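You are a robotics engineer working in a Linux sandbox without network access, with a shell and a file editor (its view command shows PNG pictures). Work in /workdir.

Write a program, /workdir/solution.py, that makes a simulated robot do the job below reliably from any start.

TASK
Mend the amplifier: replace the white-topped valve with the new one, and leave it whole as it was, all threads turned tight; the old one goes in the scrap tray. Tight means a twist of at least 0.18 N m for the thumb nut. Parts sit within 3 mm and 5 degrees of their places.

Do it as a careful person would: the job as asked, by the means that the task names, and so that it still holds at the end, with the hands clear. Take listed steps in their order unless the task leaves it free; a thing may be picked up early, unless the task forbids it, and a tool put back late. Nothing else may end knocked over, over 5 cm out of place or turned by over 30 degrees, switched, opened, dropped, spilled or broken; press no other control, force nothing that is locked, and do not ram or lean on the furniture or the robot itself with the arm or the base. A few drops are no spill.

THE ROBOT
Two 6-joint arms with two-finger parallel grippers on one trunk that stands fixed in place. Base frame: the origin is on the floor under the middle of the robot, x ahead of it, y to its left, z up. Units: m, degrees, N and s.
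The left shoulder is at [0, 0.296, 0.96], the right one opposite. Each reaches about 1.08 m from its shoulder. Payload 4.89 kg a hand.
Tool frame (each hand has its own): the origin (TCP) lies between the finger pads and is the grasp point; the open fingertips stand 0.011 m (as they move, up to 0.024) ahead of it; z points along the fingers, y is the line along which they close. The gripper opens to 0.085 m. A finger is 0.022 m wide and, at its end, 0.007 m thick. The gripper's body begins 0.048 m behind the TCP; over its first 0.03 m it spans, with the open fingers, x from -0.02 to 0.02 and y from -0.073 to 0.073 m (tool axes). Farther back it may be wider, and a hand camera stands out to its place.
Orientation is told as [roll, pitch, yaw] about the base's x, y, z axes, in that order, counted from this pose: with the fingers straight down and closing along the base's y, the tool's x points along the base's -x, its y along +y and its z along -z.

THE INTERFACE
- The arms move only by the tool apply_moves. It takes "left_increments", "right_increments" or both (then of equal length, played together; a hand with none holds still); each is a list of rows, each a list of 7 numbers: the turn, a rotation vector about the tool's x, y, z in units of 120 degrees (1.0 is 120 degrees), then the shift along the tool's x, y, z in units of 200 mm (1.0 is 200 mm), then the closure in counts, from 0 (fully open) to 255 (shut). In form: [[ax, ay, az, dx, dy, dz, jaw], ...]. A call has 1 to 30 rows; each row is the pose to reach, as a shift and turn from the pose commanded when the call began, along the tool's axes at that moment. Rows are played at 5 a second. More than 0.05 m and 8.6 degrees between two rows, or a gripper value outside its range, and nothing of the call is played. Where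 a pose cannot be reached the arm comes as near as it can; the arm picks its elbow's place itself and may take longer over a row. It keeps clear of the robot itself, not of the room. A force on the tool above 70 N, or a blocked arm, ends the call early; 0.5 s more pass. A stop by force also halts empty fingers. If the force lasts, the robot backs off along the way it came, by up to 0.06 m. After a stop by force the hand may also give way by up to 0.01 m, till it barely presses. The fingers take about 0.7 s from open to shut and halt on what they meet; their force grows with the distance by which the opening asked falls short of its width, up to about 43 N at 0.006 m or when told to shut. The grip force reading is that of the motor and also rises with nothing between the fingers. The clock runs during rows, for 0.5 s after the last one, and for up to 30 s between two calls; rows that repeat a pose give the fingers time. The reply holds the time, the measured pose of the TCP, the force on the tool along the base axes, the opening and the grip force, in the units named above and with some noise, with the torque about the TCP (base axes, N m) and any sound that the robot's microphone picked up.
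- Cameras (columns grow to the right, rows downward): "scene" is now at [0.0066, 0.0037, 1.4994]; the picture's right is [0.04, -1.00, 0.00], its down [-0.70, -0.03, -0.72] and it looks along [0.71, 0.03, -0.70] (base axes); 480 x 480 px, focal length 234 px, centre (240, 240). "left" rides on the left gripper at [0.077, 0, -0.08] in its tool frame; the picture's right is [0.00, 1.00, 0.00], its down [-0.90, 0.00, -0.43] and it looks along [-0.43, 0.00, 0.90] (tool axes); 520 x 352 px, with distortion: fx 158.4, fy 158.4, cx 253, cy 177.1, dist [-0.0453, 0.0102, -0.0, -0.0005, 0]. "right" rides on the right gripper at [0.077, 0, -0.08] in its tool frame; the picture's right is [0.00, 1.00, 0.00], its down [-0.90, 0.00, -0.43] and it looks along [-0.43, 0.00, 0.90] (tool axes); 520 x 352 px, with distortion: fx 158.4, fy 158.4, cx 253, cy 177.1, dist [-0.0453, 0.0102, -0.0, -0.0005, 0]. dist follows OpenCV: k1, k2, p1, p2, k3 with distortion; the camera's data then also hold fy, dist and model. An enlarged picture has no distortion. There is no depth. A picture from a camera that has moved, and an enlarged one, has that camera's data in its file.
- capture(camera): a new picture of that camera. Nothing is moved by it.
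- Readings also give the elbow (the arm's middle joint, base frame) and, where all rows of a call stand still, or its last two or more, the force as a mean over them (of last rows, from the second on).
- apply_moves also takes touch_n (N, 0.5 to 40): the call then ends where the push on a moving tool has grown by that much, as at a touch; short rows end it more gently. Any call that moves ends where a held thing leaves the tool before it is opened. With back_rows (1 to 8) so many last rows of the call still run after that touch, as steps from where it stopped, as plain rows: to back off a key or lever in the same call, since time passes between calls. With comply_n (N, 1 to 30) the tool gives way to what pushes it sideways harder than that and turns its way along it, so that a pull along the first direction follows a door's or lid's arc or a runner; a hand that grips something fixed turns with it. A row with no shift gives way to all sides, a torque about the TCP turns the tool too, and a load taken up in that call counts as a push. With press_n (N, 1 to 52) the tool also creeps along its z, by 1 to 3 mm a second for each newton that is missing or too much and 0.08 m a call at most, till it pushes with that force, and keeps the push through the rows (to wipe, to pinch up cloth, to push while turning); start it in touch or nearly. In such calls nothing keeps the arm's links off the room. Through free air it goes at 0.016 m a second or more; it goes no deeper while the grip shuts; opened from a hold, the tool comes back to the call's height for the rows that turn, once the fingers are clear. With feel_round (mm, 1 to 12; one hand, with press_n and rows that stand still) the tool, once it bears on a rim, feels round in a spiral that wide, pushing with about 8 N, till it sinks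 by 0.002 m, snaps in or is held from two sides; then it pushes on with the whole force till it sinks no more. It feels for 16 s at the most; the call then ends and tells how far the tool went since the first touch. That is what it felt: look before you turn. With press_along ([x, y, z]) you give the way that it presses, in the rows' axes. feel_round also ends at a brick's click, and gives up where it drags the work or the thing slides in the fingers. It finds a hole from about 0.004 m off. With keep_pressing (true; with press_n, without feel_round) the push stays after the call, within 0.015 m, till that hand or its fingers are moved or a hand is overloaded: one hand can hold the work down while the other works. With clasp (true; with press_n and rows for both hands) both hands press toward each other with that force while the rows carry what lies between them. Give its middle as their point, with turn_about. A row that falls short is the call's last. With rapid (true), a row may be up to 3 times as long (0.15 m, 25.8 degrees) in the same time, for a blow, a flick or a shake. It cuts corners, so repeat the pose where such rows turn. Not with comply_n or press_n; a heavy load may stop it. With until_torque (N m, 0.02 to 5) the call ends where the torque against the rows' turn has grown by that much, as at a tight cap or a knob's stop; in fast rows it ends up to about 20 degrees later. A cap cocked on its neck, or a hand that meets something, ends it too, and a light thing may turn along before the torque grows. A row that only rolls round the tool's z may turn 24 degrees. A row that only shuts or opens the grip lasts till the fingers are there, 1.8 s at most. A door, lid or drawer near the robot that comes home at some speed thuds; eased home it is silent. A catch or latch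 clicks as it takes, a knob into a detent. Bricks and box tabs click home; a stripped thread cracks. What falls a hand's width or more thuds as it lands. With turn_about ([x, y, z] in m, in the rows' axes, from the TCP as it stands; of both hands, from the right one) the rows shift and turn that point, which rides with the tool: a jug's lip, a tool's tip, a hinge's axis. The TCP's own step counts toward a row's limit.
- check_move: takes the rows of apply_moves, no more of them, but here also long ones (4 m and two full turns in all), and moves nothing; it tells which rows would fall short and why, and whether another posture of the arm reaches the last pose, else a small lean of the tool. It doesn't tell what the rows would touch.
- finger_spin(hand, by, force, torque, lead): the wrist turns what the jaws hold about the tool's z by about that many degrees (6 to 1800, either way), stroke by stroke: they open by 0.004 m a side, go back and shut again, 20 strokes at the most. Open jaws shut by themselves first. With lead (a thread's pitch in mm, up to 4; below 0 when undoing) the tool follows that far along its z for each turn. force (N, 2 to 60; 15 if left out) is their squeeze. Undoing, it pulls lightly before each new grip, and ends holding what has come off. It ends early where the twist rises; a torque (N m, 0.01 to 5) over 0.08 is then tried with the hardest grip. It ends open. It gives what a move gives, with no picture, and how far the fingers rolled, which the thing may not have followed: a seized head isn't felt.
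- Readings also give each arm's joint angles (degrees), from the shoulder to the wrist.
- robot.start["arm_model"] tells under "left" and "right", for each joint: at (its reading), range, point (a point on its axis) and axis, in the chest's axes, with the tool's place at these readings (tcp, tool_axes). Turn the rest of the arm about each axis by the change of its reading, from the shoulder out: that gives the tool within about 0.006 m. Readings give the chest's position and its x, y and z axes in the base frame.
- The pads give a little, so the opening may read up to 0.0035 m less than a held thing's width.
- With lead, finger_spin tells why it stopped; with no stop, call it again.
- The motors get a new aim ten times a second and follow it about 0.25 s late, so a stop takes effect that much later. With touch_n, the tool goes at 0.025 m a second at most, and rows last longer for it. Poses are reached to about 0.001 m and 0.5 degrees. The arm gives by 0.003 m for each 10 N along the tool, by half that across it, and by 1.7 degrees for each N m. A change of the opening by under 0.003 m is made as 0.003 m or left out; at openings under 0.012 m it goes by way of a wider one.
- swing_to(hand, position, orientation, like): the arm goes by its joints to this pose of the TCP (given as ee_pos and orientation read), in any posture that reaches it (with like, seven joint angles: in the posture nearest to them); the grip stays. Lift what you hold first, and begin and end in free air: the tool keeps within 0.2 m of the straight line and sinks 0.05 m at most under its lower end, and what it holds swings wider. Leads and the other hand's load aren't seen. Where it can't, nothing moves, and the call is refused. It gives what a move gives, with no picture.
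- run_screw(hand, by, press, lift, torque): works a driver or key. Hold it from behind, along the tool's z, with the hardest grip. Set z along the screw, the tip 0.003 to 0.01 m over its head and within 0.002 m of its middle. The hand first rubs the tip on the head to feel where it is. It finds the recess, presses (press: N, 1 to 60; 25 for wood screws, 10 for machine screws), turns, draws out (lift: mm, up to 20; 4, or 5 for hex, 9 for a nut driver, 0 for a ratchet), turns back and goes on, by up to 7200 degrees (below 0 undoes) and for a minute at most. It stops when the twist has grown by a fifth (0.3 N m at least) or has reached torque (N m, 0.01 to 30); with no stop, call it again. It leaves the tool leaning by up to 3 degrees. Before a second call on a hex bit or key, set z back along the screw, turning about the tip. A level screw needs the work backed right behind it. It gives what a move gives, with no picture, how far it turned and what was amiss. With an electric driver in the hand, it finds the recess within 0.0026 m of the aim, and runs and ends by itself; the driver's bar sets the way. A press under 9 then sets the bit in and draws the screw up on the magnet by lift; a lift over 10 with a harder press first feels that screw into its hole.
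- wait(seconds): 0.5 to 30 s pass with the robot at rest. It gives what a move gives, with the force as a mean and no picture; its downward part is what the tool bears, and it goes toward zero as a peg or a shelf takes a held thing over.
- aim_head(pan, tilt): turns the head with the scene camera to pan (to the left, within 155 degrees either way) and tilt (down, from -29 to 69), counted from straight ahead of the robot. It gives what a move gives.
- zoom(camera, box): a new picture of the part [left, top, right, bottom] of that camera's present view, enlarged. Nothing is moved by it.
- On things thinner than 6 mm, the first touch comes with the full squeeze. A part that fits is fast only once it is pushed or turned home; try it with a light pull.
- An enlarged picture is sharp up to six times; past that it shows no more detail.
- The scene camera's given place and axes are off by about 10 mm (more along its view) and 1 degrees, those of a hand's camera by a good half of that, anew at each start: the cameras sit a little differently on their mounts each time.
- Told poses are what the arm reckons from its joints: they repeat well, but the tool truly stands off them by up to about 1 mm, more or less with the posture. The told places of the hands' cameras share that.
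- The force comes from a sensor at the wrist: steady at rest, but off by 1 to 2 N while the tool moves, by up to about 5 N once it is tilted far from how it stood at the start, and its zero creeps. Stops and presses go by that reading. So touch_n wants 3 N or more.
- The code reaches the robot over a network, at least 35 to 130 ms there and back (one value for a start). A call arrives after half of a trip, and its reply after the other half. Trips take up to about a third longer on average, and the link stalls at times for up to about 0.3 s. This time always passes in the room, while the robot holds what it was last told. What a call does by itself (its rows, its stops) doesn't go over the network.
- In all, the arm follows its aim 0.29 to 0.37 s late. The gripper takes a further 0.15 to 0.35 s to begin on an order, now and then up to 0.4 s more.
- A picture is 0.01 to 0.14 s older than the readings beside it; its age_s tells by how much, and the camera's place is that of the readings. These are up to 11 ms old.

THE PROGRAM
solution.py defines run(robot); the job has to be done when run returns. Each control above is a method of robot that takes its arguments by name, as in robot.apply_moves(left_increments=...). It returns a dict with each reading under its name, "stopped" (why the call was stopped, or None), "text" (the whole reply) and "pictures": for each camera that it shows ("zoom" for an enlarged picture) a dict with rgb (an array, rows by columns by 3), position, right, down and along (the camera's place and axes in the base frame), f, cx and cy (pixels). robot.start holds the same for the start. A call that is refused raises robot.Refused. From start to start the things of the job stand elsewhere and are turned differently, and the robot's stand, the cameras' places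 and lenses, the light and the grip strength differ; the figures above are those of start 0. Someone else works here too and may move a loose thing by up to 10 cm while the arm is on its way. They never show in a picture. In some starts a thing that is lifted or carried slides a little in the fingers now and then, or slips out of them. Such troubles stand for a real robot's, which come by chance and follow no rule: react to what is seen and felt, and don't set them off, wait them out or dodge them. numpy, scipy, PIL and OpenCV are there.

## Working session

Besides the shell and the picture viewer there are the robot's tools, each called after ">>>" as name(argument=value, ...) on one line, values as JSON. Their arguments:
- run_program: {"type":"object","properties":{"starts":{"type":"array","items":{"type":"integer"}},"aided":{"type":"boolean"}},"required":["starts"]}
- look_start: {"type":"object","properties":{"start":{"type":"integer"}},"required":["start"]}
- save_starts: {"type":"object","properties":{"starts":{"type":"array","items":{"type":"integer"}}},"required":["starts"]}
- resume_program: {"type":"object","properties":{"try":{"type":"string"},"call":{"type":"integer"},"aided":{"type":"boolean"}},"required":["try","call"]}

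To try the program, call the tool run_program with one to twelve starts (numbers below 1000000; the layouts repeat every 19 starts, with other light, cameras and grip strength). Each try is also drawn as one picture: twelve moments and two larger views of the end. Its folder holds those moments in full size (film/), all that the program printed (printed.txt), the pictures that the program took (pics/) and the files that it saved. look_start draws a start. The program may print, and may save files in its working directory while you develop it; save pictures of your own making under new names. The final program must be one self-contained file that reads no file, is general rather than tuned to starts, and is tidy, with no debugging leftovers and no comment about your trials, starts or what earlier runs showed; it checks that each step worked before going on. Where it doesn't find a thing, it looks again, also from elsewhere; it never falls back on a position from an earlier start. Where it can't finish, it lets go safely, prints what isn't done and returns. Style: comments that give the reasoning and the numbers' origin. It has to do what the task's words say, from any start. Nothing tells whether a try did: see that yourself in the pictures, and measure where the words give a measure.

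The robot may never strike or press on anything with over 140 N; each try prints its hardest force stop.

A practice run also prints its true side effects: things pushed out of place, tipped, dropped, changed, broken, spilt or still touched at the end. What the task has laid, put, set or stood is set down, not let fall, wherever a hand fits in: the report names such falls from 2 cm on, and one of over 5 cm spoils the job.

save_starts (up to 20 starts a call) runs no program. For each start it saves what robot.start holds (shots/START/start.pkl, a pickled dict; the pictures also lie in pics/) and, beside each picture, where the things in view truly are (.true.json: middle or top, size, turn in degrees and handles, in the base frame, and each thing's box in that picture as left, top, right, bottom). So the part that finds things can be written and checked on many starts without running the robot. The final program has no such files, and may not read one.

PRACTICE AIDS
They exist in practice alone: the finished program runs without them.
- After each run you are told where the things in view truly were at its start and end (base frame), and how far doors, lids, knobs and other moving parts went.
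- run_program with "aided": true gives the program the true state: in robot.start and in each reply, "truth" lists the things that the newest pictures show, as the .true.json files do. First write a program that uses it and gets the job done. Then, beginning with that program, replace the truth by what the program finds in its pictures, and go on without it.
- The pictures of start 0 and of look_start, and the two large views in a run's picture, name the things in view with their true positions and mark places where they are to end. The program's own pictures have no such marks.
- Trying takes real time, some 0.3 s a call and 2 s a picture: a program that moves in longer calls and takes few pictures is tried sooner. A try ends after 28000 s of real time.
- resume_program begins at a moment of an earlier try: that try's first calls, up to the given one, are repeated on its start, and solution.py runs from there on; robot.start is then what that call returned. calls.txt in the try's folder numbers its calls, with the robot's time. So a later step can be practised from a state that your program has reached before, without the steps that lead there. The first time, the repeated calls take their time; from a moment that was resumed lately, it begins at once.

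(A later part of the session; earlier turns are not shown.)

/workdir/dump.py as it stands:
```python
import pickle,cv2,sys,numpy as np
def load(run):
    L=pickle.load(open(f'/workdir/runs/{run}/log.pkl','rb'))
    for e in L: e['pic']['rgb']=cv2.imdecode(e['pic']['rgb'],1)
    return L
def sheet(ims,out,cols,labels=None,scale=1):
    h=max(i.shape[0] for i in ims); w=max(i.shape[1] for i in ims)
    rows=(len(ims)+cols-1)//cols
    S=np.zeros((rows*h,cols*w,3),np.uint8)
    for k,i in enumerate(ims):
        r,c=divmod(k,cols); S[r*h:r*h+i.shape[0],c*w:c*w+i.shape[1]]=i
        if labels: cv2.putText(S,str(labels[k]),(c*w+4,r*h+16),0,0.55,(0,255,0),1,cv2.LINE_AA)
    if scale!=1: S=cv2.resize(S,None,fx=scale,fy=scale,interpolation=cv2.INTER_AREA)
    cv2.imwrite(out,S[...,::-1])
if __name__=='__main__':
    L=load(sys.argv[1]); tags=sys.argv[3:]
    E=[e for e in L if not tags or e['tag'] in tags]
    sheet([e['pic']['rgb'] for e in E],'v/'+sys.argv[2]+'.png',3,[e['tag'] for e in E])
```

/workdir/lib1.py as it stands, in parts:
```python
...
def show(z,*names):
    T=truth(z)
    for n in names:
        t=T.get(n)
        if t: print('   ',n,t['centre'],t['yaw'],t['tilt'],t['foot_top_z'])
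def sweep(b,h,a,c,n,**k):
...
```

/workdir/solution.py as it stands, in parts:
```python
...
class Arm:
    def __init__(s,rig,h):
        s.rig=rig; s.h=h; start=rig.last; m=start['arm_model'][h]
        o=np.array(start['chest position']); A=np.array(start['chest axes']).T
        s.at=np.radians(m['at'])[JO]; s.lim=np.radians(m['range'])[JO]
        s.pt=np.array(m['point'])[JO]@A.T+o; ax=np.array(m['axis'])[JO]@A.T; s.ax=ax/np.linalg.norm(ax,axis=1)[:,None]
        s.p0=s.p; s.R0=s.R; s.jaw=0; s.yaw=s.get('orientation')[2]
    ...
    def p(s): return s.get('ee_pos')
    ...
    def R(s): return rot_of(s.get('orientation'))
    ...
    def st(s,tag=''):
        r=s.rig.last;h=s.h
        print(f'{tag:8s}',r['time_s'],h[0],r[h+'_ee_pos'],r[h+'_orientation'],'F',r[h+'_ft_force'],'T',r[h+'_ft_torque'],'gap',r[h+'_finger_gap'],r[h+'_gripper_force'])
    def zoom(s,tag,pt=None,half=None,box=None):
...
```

View /workdir/v/a.png

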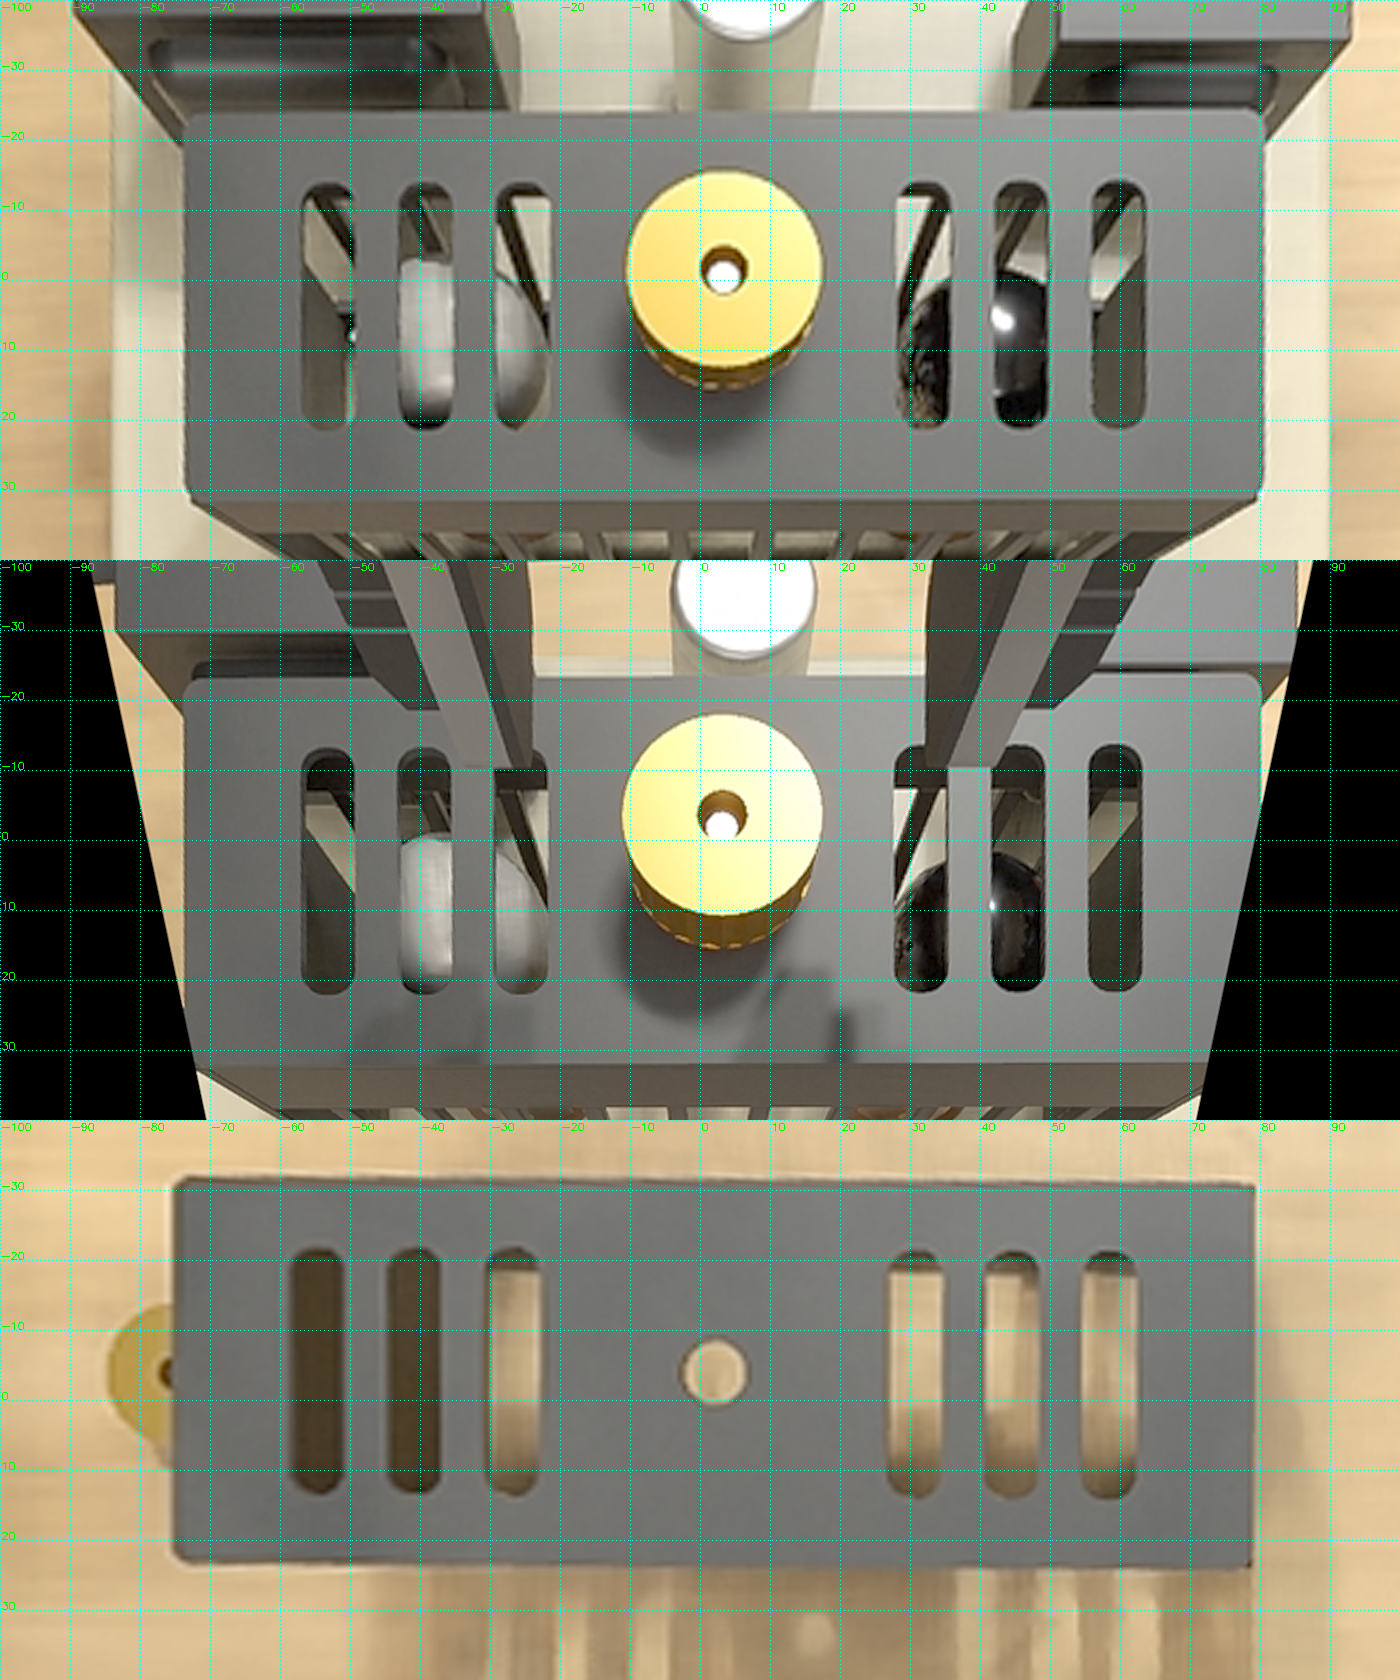

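```bash
mkdir -p /workdir/src; cd /workdir; cat > src/a_base.py <<'E'
from collections import namedtuple

import cv2
import numpy as np
from scipy.spatial.transform import Rotation

MM = 0.001
UP = np.array([0.0, 0.0, 1.0])
TOOL_DOWN = np.diag([-1.0, 1.0, -1.0])      # tool axes at orientation [0, 0, 0]


# ---------------------------------------------------------------- geometry

def turn(vector):
    """Rotation matrix of a rotation vector (radians)."""
    return cv2.Rodrigues(np.asarray(vector, float))[0]


def turn_of(matrix):
    """Rotation vector (radians) of a rotation matrix."""
    return Rotation.from_matrix(matrix).as_rotvec()


def heading(yaw):
    return np.array([np.cos(np.radians(yaw)), np.sin(np.radians(yaw)), 0.0])


def bearing(vector):
    return np.degrees(np.arctan2(vector[1], vector[0]))


def wrap(angle, period=360):
    return (angle + period / 2) % period - period / 2


def span(a, b):
    """Distance between two points as seen from above."""
    return float(np.hypot(a[0] - b[0], a[1] - b[1]))


class Frame:
    """A rigid pose: axes R (as columns) and origin p."""

    def __init__(self, R, p):
        self.R, self.p = np.array(R, float), np.array(p, float)

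    @staticmethod
    def standing(p, yaw):
        return Frame(turn(UP * np.radians(yaw)), p)

    def __call__(self, points):
        return np.asarray(points) @ self.R.T + self.p

    def __matmul__(self, other):
        return Frame(self.R @ other.R, self(other.p))

    @property
    def inverse(self):
        return Frame(self.R.T, -self.R.T @ self.p)

    @property
    def yaw(self):
        return bearing(self.R[:, 0])

    @property
    def tilt(self):
        return np.degrees(np.arccos(np.clip(self.R[2, 2], -1, 1)))

    def moved(self, shift=(0, 0, 0), rotation=(0, 0, 0)):
        """Shifted and turned about its own origin, both told in base axes."""
        return Frame(turn(rotation) @ self.R, self.p + shift)
E
cat > src/b_shapes.py <<'E'


# ---------------------------------------------------------------- shapes

class Shape:
    """What a thing looks like: solids (to hide what is behind them), edges
    and coloured surface points.  It is described in mm and kept in m."""

    def __init__(self, pitch):
        self.pitch = pitch                  # spacing of the edge points, mm
        self.solids, self.rods, self.lines, self.spots = [], [], [], []

    def edge(self, *corners):
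        for a, b in zip(corners, corners[1:]):
            a, b = np.array(a, float), np.array(b, float)
            length = np.linalg.norm(b - a)
            n = max(1, round(length / self.pitch))
            for t in (np.arange(n) + 0.5) / n:
                self.lines.append([*(a + t * (b - a)) * MM, *(b - a) / length])
        return self

    def ring(self, centre, radius, start=0, end=360, axes=((1, 0, 0), (0, 1, 0))):
        n = max(round((end - start) / 30), round(np.radians(end - start) * radius / self.pitch))
        u, v = np.array(axes, float)
        for a in np.radians(start + (end - start) * (np.arange(n) + 0.5) / n):
            point = centre + radius * (u * np.cos(a) + v * np.sin(a))
            self.lines.append([*point * MM, *(v * np.cos(a) - u * np.sin(a))])
        return self

    def outline(self, x0, x1, y0, y1, z, corner=0):
        """A level rectangle, without its rounded corners."""
        for x in (x0, x1):
            self.edge((x, y0 + corner, z), (x, y1 - corner, z))
        for y in (y0, y1):
            self.edge((x0 + corner, y, z), (x1 - corner, y, z))
        return self

    def block(self, x0, x1, y0, y1, z0, z1, edges=True):
        self.solids.append((np.array([x0, y0, z0]) * MM, np.array([x1, y1, z1]) * MM, False))
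        if edges:
            self.outline(x0, x1, y0, y1, z0, 2).outline(x0, x1, y0, y1, z1, 2)
            for x in (x0, x1):
                for y in (y0, y1):
                    self.edge((x, y, z0), (x, y, z1))
        return self

    def rod(self, x, y, radius, z0, z1, edges=True):
        """An upright cylinder; its two outlines depend on where it is seen from."""
        lo, hi = np.array([x - radius, y - radius, z0]), np.array([x + radius, y + radius, z1])
        self.solids.append((lo * MM, hi * MM, True))
        if edges:
            n = max(2, round((z1 - z0) / self.pitch))
            heights = z0 + (z1 - z0) * (np.arange(n) + 0.5) / n
            self.rods += [[x * MM, y * MM, z * MM, radius * MM] for z in heights]
        return self

    def paint(self, colour, xs, ys, zs):
        for point in np.stack(np.meshgrid(xs, ys, zs), -1).reshape(-1, 3):
            self.spots.append([*point * MM, *colour])
        return self

    def paint_round(self, colour, x, y, radius, zs, n=12):
        for a in np.arange(n) * 2 * np.pi / n:
            self.paint(colour, [x + radius * np.cos(a)], [y + radius * np.sin(a)], zs)
        return self

    def add(self, other, offset=(0, 0, 0)):
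        offset = np.array(offset) * MM
        self.solids += [(lo + offset, hi + offset, rounded) for lo, hi, rounded in other.solids]
        for name in ("rods", "lines", "spots"):
            getattr(self, name).extend([*(row[:3] + offset), *row[3:]] for row in getattr(other, name))
        return self

    def edges(self, eye):
        """Points and tangents of all edges, for an eye given in the shape's frame."""
        parts = [np.reshape(self.lines, (-1, 6))]
        if self.rods:
            rods = np.array(self.rods)
            to_eye = eye[:2] - rods[:, :2]
            distance = np.hypot(*to_eye.T)
            half = np.arccos(np.minimum(rods[:, 3] / distance, 1))
            for side in (-1, 1):
                a = np.arctan2(to_eye[:, 1], to_eye[:, 0]) + side * half
                points = rods[:, :3] + rods[:, 3:] * np.c_[np.cos(a), np.sin(a), 0 * a]
                parts.append(np.c_[points, np.tile(UP, (len(a), 1))][distance > 1.5 * rods[:, 3]])
        rows = np.vstack(parts)
        return rows[:, :3], rows[:, 3:]

    def hides(self, eye, points):
        """Which points lie behind a solid.  The solids are taken 0.3 mm small,
        so that they do not hide their own surface."""
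        hidden = np.zeros(len(points), bool)
        rays = points - eye + 1e-12
        for lo, hi, rounded in self.solids:
            t = np.stack([(lo + 0.3 * MM - eye) / rays, (hi - 0.3 * MM - eye) / rays])
            enter, leave = t.min(0).max(1), t.max(0).min(1)
            if rounded:
                e, radius = (eye - (lo + hi) / 2)[:2], (hi[0] - lo[0]) / 2 - 0.3 * MM
                a, b = (rays[:, :2] ** 2).sum(1), rays[:, :2] @ e
                root = np.sqrt(np.maximum(b * b - a * (e @ e - radius ** 2), 0))
                enter, leave = np.maximum(enter, (-b - root) / a), np.minimum(leave, (root - b) / a)
            hidden |= np.maximum(enter, 0) < np.minimum(leave, 1)
        return hidden


def fingertip(gap):
    """How far the fingertips stand ahead of the TCP at an opening (found by touch)."""
    return float(np.interp(gap, [0.026, 0.035, 0.058, 0.085], [0.0247, 0.0241, 0.020, 0.0117]))


def gripper_shape(gap):
    """The pads, links and body, a little oversize: what the hand hides from its camera."""
    shape, half, tip = Shape(10), gap / 2 / MM, fingertip(gap) / MM
    for side in (-1, 1):
        for inner, outer, x, z0, z1 in ((half - 0.5, half + 11, 13, tip - 45, tip + 2),
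                                        (half + 5, half + 19, 13, tip - 45, tip - 12),
                                        (half + 3, 80, 21, -90, tip - 30)):
            shape.block(-x, x, *sorted((side * inner, side * outer)), z0, z1, edges=False)
    return shape.block(-40, 40, -50, 50, -120, -55, edges=False)
E
cat > src/d_vision.py <<'E'


# ---------------------------------------------------------------- vision

Fit = namedtuple("Fit", "pose quality")
Match = namedtuple("Match", "score pose")


def tones(rgb):
    """Brightness and two colour contrasts, as logarithms: another light or colour
    cast then only adds a constant.  Shade upsets the first, so it weighs less."""
    r, g, b = np.moveaxis(np.log(np.asarray(rgb, np.float32) + 20), -1, 0)
    return np.stack([(r + g + b) / 3, 2.5 * (r - g), 2.5 * (g - b)], -1)


def sample(image, pixels, outside=cv2.BORDER_REPLICATE):
    return cv2.remap(image, np.ascontiguousarray(pixels, np.float32), None, cv2.INTER_LINEAR, borderMode=outside)


class View:
    """An undistorted picture, its camera, and what stands in front of that camera."""

    def __init__(self, picture, mount, screens=()):
        self.rgb = np.asarray(picture["rgb"], np.float32)
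        self.f, self.centre = picture["f"], np.array([picture["cx"], picture["cy"]]) - 0.5
        axes = np.array([picture["right"], picture["down"], picture["along"]]).T
        self.told = Frame(Rotation.from_matrix(axes).as_matrix(), picture["position"])
        self.mount = mount                  # the camera's own error: shift and turn, shared by its views
        self.screens = list(screens)        # (shape, pose) of things that may be in the way
        self.size = np.array(self.rgb.shape[1::-1])
        self.smooth = cv2.GaussianBlur(self.rgb, (0, 0), 1.0)
        self.maps = {}

    @property
    def camera(self):
        return self.told @ Frame(turn(self.mount[3:]), self.mount[:3])

    def pixels(self, local):
        return self.centre + self.f * local[..., :2] / np.maximum(local[..., 2:], 1e-3)

    def project(self, points):
        return self.pixels(self.camera.inverse(points))

    def within(self, pixels):
        return ((pixels > 3) & (pixels < self.size - 4)).all(-1)

    def unscreened(self, points):
        eye, clear = self.camera.p, np.ones(len(points), bool)
        for shape, pose in self.screens:
            clear &= ~shape.hides(pose.inverse(eye), pose.inverse(points))
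        return clear

    def shows(self, points):
        return self.within(self.project(points)) & self.unscreened(points)

    def colours(self, points):
        return sample(self.smooth, self.project(points)[None])[0]

    def facing_edges(self, shape, pose):
        """The edge points that the shape does not itself hide, with their normals in the picture."""
        eye = pose.inverse(self.camera.p)
        points, tangents = shape.edges(eye)
        keep = ~shape.hides(eye, points)
        points, tangents = pose(points[keep]), tangents[keep] @ pose.R.T
        along = self.project(points + 1e-4 * tangents) - self.project(points)
        along /= np.linalg.norm(along, axis=1, keepdims=True) + 1e-12
        return points, along[:, ::-1] * [1, -1]

    def features(self, blur):
        """Blurred tones, and the edges' direction as (cos, sin) of the doubled angle,
        near 1 in size for any clear edge."""
        blur = float(np.clip(np.round(2 * blur) / 2, 1, 8))
        if blur not in self.maps:
            tone = tones(cv2.GaussianBlur(self.rgb, (0, 0), blur))
            gy, gx = (2.5 * blur * g for g in np.gradient(tone, axis=(0, 1)))
            xx, yy, xy = (gx * gx).sum(-1), (gy * gy).sum(-1), (gx * gy).sum(-1)
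            self.maps[blur] = tone, np.stack([xx - yy, 2 * xy], -1) / (xx + yy + 0.25 ** 2)[..., None]
        return self.maps[blur]

    def edge_offsets(self, points, normals, reach):
        """For each model point: how many pixels along its normal the picture has an edge,
        and how sure that is (0 to 1).  All edges near by vote, the nearer and clearer more."""
        steps = np.arange(-np.ceil(2.5 * reach) - 2, np.ceil(2.5 * reach) + 3)
        grid = self.project(points)[:, None] + steps[:, None] * normals[:, None]
        sideways = (normals[:, ::-1] * [1.5, -1.5])[:, None]
        profile = sum(sample(self.smooth, grid + k * sideways) for k in (-1, 0, 1)) / 3
        slope = np.linalg.norm(profile[:, 2:] - profile[:, :-2], axis=-1) / 2
        before, here, after = slope[:, :-2], slope[:, 1:-1], slope[:, 2:]
        offsets = steps[2:-2] + np.clip((before - after) / (2 * (before - 2 * here + after) - 1e-6), -1, 1)
        contrast = here / (profile[:, 2:-2].mean(-1) + 30)
        clear = np.clip((contrast - 0.02) / 0.08, 0, 1) * ((here >= before) & (here > after))
        votes = clear * np.exp(-0.5 * (offsets / reach) ** 2)
        total = votes.sum(1)
        return (votes * offsets).sum(1) / (total + 1e-9), total / (total + 0.15)


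def search(view, shape, poses, radius, step):
    """Slide the shape over a level square round each pose.  A place scores up to 1, half for
    edges that run the right way and half for colours that differ as the model's do."""
    ticks = np.arange(-round(radius / step), round(radius / step) + 1) * step
    shifts = np.stack(np.meshgrid(ticks, ticks, [0.0]), -1).reshape(-1, 3)
    camera, spots, matches = view.camera, np.reshape(shape.spots, (-1, 6)), []
    to_camera = camera.inverse
    slid = (shifts @ camera.R).astype(np.float32)[:, None]
    for pose in poses:
        tone, direction = view.features(0.6 * step * view.f / np.linalg.norm(pose.p - camera.p))
        points, normals = view.facing_edges(shape, pose)
        doubled = np.c_[normals[:, 0] ** 2 - normals[:, 1] ** 2, 2 * normals.prod(1)].astype(np.float32)
        pixels = view.pixels(to_camera(points).astype(np.float32) + slid)
        score = np.einsum("gnc,nc->g", sample(direction, pixels, cv2.BORDER_CONSTANT), doubled) / len(points)
        facing = spots[~shape.hides(pose.inverse(camera.p), spots[:, :3])]
        if len(facing):
            pixels = view.pixels(to_camera(pose(facing[:, :3])).astype(np.float32) + slid)
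            seen, model = sample(tone, pixels), tones(facing[:, 3:])
            seen, model = seen - seen.mean(1, keepdims=True), model - model.mean(0)
            alike = 2 * np.einsum("gnc,nc->g", seen, model) / (np.einsum("gnc,gnc->g", seen, seen) + (model ** 2).sum())
            score = (score + alike * view.within(pixels).mean(1)) / 2
        matches.append(Match(float(score.max()), pose.moved(shifts[score.argmax()])))
    return sorted(matches, key=lambda match: -match.score)


def fit(views, shape, pose, freedom, starts=None, calibrate=False, reach=0.002):
    """Lay the shape's edges on those of the pictures (Gauss-Newton with a narrowing window).

    freedom: how far the pose may be off, along (m) and about (degrees) the base axes.
    With calibrate the camera's place on its mount is found as well; each view then begins at
    its own pose in starts, and may stray by what the arm's reckoning does (0.4 mm, 0.15 deg).
    The quality is the share of the visible edge points that found a picture edge."""
    def weights(shift, angle):
        return 1 / np.maximum(np.r_[np.broadcast_to(shift, 3), np.radians(np.broadcast_to(angle, 3))], 1e-7) ** 2

    prior = np.r_[weights(*freedom), weights(0.005, 0.6) if calibrate else weights(0, 0),
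                  np.tile(weights(0.0004, 0.15) if calibrate else weights(0, 0), len(views))]
    state, first, mount = np.zeros(len(prior)), pose, views[0].mount
    for k, window in enumerate(np.geomspace(reach, 0.0004, 10)):
        normal, right, found = np.diag(prior), -prior * state, []
        for i, view in enumerate(views):
            own = slice(12 + 6 * i, 18 + 6 * i)
            shown = pose.moved(state[own][:3], state[own][3:])
            measured_at = starts[i] if starts and k == 0 else shown
            points, normals = view.facing_edges(shape, measured_at)
            keep = view.shows(points)
            if keep.sum() < 8:
                continue
            points, normals, camera = points[keep], normals[keep], view.camera
            scale = view.f / np.linalg.norm(points.mean(0) - camera.p)
            offsets, sure = view.edge_offsets(points, normals, np.clip(window * scale, 1.2, 12))
            target = view.project(points) + offsets[:, None] * normals
            points = shown(measured_at.inverse(points))
            local = camera.inverse(points)
            misfit = ((target - view.pixels(local)) * normals).sum(1)
            by_local = np.c_[normals, -(normals * local[:, :2]).sum(1) / local[:, 2]] * view.f / local[:, 2:]
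            by_shift = by_local @ camera.R.T
            jacobian = np.zeros((len(points), len(prior)))
            jacobian[:, :6] = jacobian[:, own] = np.c_[by_shift, np.cross(points - pose.p, by_shift)]
            jacobian[:, 6:12] = -np.c_[by_local, np.cross(local, by_local)]
            weighted = jacobian.T * sure * min(1, 60 / len(points))    # neighbours share their errors
            normal, right = normal + weighted @ jacobian, right + weighted @ misfit
            found.append(sure.mean())
        if not found:
            return Fit(first, 0.0)
        change = np.linalg.solve(normal, right)
        state += change
        pose = first.moved(state[:3], state[3:6])
        if calibrate:
            mount += change[6:12]
    return Fit(pose, float(np.mean(found)))
E
cat > src/c_things.py <<'E'


def cage_top():
    shape = Shape(4).block(-28, 28, -78, 78, 0, 86, edges=False).outline(-28, 28, -78, 78, 86, 4)
    for y in (-57, -43, -29, 29, 43, 57):
        shape.edge((-14, y - 4, 86), (14, y - 4, 86)).edge((-14, y + 4, 86), (14, y + 4, 86))
        shape.ring((14, y, 86), 4, -60, 60).ring((-14, y, 86), 4, 120, 240)
    return shape


def nut_shape():
    return Shape(2).rod(0, 0, 13, 0, 14).ring((0, 0, 14), 13).ring((0, 0, 14), 3.2)
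E
cat > build.py <<'E'
import sys,glob
def text(parts='abcdefgh'):
    return ''.join(open(f).read() for f in sorted(glob.glob('/workdir/src/[%s]_*.py'%parts)))
if __name__=='__main__':
    t=text()
    if len(sys.argv)>1:
        for f in sys.argv[1:]: t+='\n\n'+open(f).read()
    open('/workdir/solution.py','w').write(t); compile(t,'solution.py','exec'); print(len(t.split('\n')),'lines')
E
cat > off.py <<'E'
import sys; sys.path.insert(0,'/workdir')
import build, time
from dump import *
exec(compile(build.text(),'sol','exec'))
def tool_of(e):
    h=e['cam']; r=e['read']
    return Frame(Rotation.from_euler('xyz',r[h+'_orientation'],degrees=True).as_matrix()@TOOL_DOWN,r[h+'_ee_pos'])
def view_of(e,mount):
    sc=[] if e['cam']=='scene' else [(gripper_shape(e['read'][e['cam']+'_finger_gap']),tool_of(e))]
    return View(e['pic'],mount,sc)
def overlay(v,shape,pose,im=None,gamma=0.7,spots=False,scale=1):
    if im is None:
        im=(255*(v.rgb/255)**gamma).astype(np.uint8)
        if scale!=1: im=cv2.resize(im,None,fx=scale,fy=scale,interpolation=cv2.INTER_CUBIC)
    P,n=v.facing_edges(shape,pose); k=v.shows(P); u=(v.project(P)+.5)*scale-.5
    for (x,y),kk,nn in zip(u,k,n):
        if abs(x)<5000 and abs(y)<5000:
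            t=np.array([nn[1],-nn[0]])*1.2
            cv2.line(im,(int((x-t[0])*16),int((y-t[1])*16)),(int((x+t[0])*16),int((y+t[1])*16)),(0,255,0) if kk else (255,0,255),1,cv2.LINE_AA,4)
    if spots:
        S=np.reshape(shape.spots,(-1,6)); S=S[~shape.hides(pose.inverse(v.camera.p),S[:,:3])]
        for (x,y),c in zip(v.project(pose(S[:,:3]))*scale,S[:,3:]):
            if abs(x)<5000 and abs(y)<5000:
                cv2.circle(im,(int(x),int(y)),3,(0,255,255),-1); cv2.circle(im,(int(x),int(y)),2,tuple(map(float,c)),-1)
    return im
def orthov(v,pose,ex,ey,o,rx,ry,s=5,grid=10):
    xs=np.arange(rx[0],rx[1],1/s); ys=np.arange(ry[0],ry[1],1/s)
    P=pose((np.array(o)+xs[None,:,None]*np.array(ex)+ys[:,None,None]*np.array(ey))*MM)
    im=cv2.remap(v.rgb,v.project(P).astype(np.float32),None,cv2.INTER_CUBIC)
    im=(255*(np.clip(im,0,255)/255.)**0.6).astype(np.uint8)
    for g in range(-300,300,grid):
        i=int(round((g-rx[0])*s)); j=int(round((g-ry[0])*s))
        if 0<=i<len(xs): im[::4,i]=(0,255,255); cv2.putText(im,str(g),(i+1,10),0,0.35,(0,255,0))
        if 0<=j<len(ys): im[j,::4]=(0,255,255); cv2.putText(im,str(g),(1,j-1),0,0.35,(0,255,0))
    return im
def tpose(t,foot=None):
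    c=t['centre']; return Frame.standing([c[0],c[1],t['foot_top_z'][0] if foot is None else foot],t['yaw']+90)
np.set_printoptions(precision=4,suppress=True,linewidth=160)
E
cat > /tmp/s.py <<'E'
exec(open('/workdir/off.py').read())
ims=[]
for run in ('013_start1','013_start4','013_start7'):
    L=load(run); mount=np.zeros(6)
    E=[e for e in L if e['tag'] in('amp0','amp1','amp2','amp3','nut_hover','nut_at')]
    V=[view_of(e,mount) for e in E]
    sh=cage_top().add(nut_shape(),(0,0,86)); T=tpose(L[0]['truth']['valve cage'])
    t0=time.time()
    st=[search(v,sh,[T.moved(rotation=UP*np.radians(a)) for a in (-3,-1.5,0,1.5,3)],0.015,0.0015)[0] for v in V]
    t1=time.time()
    for s in st: print(round(s.score,2),(s.pose.p-T.p)*1000,s.pose.yaw-T.yaw)
    f=fit(V,sh,T,((.02,.02,.001),(0,0,10)),[s.pose for s in st],True)
    print(run,(f.pose.p-T.p)*1000,f.pose.yaw-T.yaw,f.quality,mount[:3]*1000,np.degrees(mount[3:]),t1-t0,time.time()-t1)
    for v in V:
        g=fit([v],sh,f.pose,(0.003,(0,0,2))); print('   ',(g.pose.p-f.pose.p)*1000,round(g.pose.yaw-f.pose.yaw,2),round(g.quality,2))
    if run!='013_start4': ims+=[overlay(v,sh,f.pose) for v in V]
sheet(ims,'v/a.png',3)
E
python3 /tmp/s.py
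```

```text
0.7 [-6.   1.5  0. ] 0.0
0.71 [-3. -3.  0.] 0.0
0.71 [ 3.  -1.5  0. ] 0.0
0.74 [-6. -3.  0.] 0.0
0.59 [-4.5 -3.   0. ] 0.0
0.36 [-4.5 -1.5  0. ] 0.0
013_start1 [-1.1379  1.0914  0.6593] 0.13838137347805635 0.845965295060109 [ 2.6351  3.4669 -1.7077] [0.2621 0.3252 0.0621] 0.3100125789642334 0.13051104545593262
    [-0.0193  0.2528 -0.2637] 0.02 0.85
    [ 0.0064 -0.1112 -0.0489] -0.01 0.85
    [-0.1918  0.0393 -0.1904] -0.04 0.86
    [0.3576 0.0628 0.1545] -0.04 0.86
    [-0.1364 -0.2888  0.0969] 0.04 0.85
    [-0.0082  0.1179  0.1165] 0.0 0.82
0.59 [ 6.  -1.5  0. ] 0.0
0.59 [4.5 3.  0. ] 0.0
0.63 [-1.5  1.5  0. ] 0.0
0.46 [12.   7.5  0. ] 0.0
0.37 [4.5 3.  0. ] 0.0
0.2 [6.  4.5 0. ] -3.0
013_start4 [1.4711 0.199  0.9483] -0.10883309107959604 0.8467135152527986 [-0.4375 -2.814   3.1307] [ 0.2156 -0.1184 -0.0805] 0.3282914161682129 0.1405937671661377
    [-0.242   0.0101  0.1012] 0.02 0.85
    [ 0.1246 -0.2163 -0.038 ] 0.0 0.86
    [ 0.0262 -0.1483 -0.1281] 0.03 0.85
    [0.0917 0.267  0.2743] -0.03 0.85
    [-0.0483  0.1116 -0.1409] 0.02 0.83
    [ 0.0043 -0.0047  0.0865] -0.05 0.84
0.6 [4.5 0.  0. ] 1.4999999999999964
0.56 [1.5 3.  0. ] 1.4999999999999964
0.67 [-3.   1.5  0. ] 1.4999999999999964
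0.64 [6.  1.5 0. ] 1.4999999999999964
0.37 [1.5 3.  0. ] 0.0
0.21 [3.  1.5 0. ] -1.4999999999999964
013_start7 [0.5483 0.2775 1.0944] 0.43974148006102354 0.845009901225441 [-2.1134  1.2475  3.9413] [ 0.2072 -0.3653  0.4334] 0.2699284553527832 0.12984061241149902
    [-0.0375  0.1767  0.0829] -0.05 0.84
    [-0.1616  0.0711 -0.0852] 0.04 0.84
    [-0.0744 -0.1061 -0.2584] -0.0 0.85
    [0.2372 0.0544 0.3851] 0.14 0.85
    [-0.2273 -0.2159 -0.0953] -0.01 0.86
    [0.2102 0.1399 0.0839] -0.0 0.83
```

View /workdir/v/a.png

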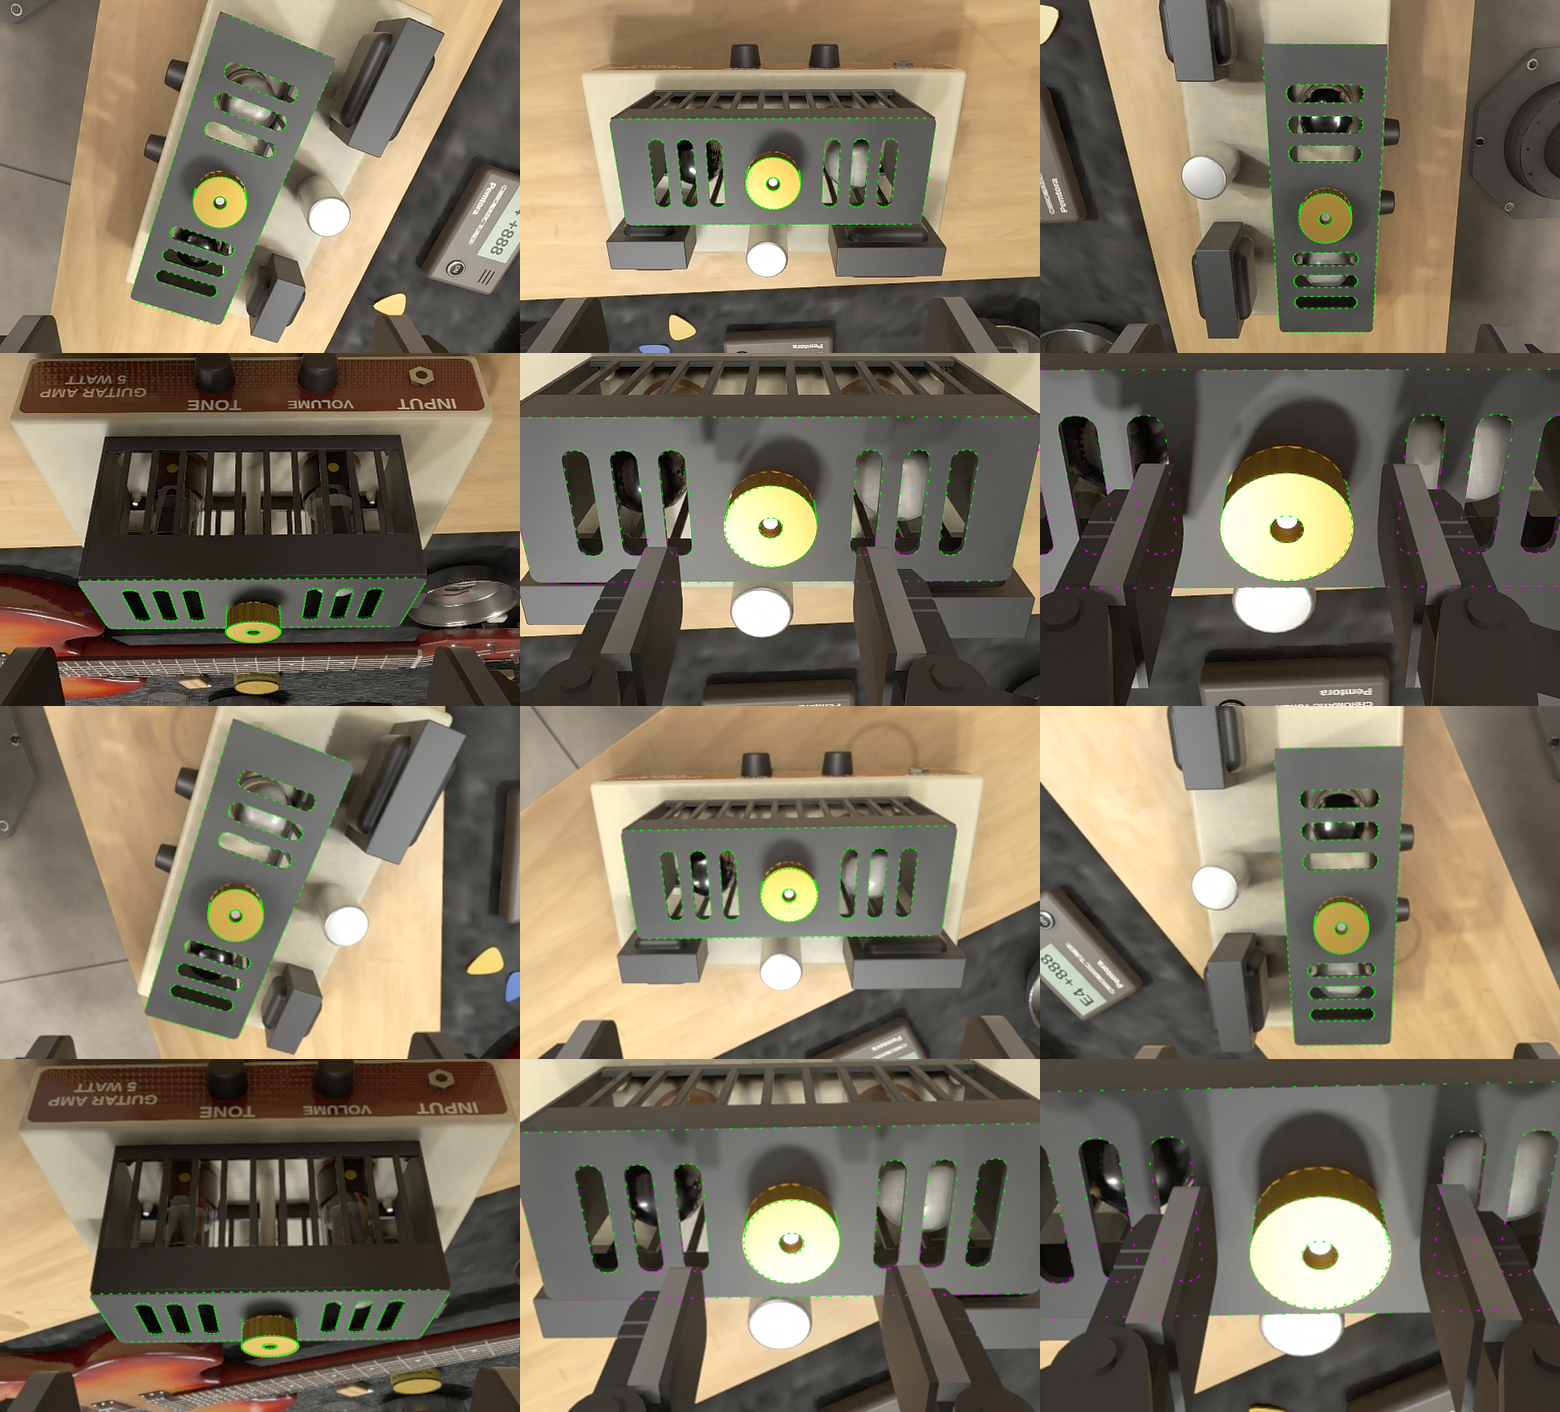

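```bash
cd /workdir; cat > /tmp/cal.py <<'E'
exec(open('/workdir/off.py').read())
def cal(L):
    mount=np.zeros(6)
    E=[e for e in L if e['tag'] in('amp0','amp1','amp2','amp3','nut_hover','nut_at')]
    V=[view_of(e,mount) for e in E]
    sh=cage_top().add(nut_shape(),(0,0,86)); T=tpose(L[0]['truth']['valve cage'])
    st=[search(v,sh,[T.moved(rotation=UP*np.radians(a)) for a in (-1.5,0,1.5)],0.015,0.0015)[0] for v in V]
    f=fit(V,sh,T,((.02,.02,.001),(0,0,10)),[s.pose for s in st],True)
    return mount,f.pose.moved((0,0,-.055))
X,Y,Zz=np.eye(3)
E
cat > /tmp/s.py <<'E'
exec(open('/tmp/cal.py').read())
L=load('013_start4'); m,A=cal(L); G={e['tag']:e for e in L}
ims=[orthov(view_of(G[t],m),A,-Y,-X,(0,0,55),(-140,140),(-110,60),3.5) for t in('open2','open1','open0','amp1')]
sheet(ims,'v/a.png',2)
L=load('013_start1'); m,A=cal(L); G={e['tag']:e for e in L}
ims=[orthov(view_of(G['amp3'],m),A,-Y,-Zz,(-40,0,0),(-140,140),(-160,10),3.5),orthov(view_of(G['amp3'],m),A,-Y,-Zz,(-28,0,0),(-140,140),(-160,10),3.5),
 orthov(view_of(G['open_top'],m),A,-Y,-X,(0,0,55),(-140,140),(-110,60),3.5),orthov(view_of(G['amp2'],m),A,-Y,-X,(0,0,55),(-140,140),(-110,60),3.5)]
sheet(ims,'v/b.png',2)
E
python3 /tmp/s.py
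```

```text
(no output)
```

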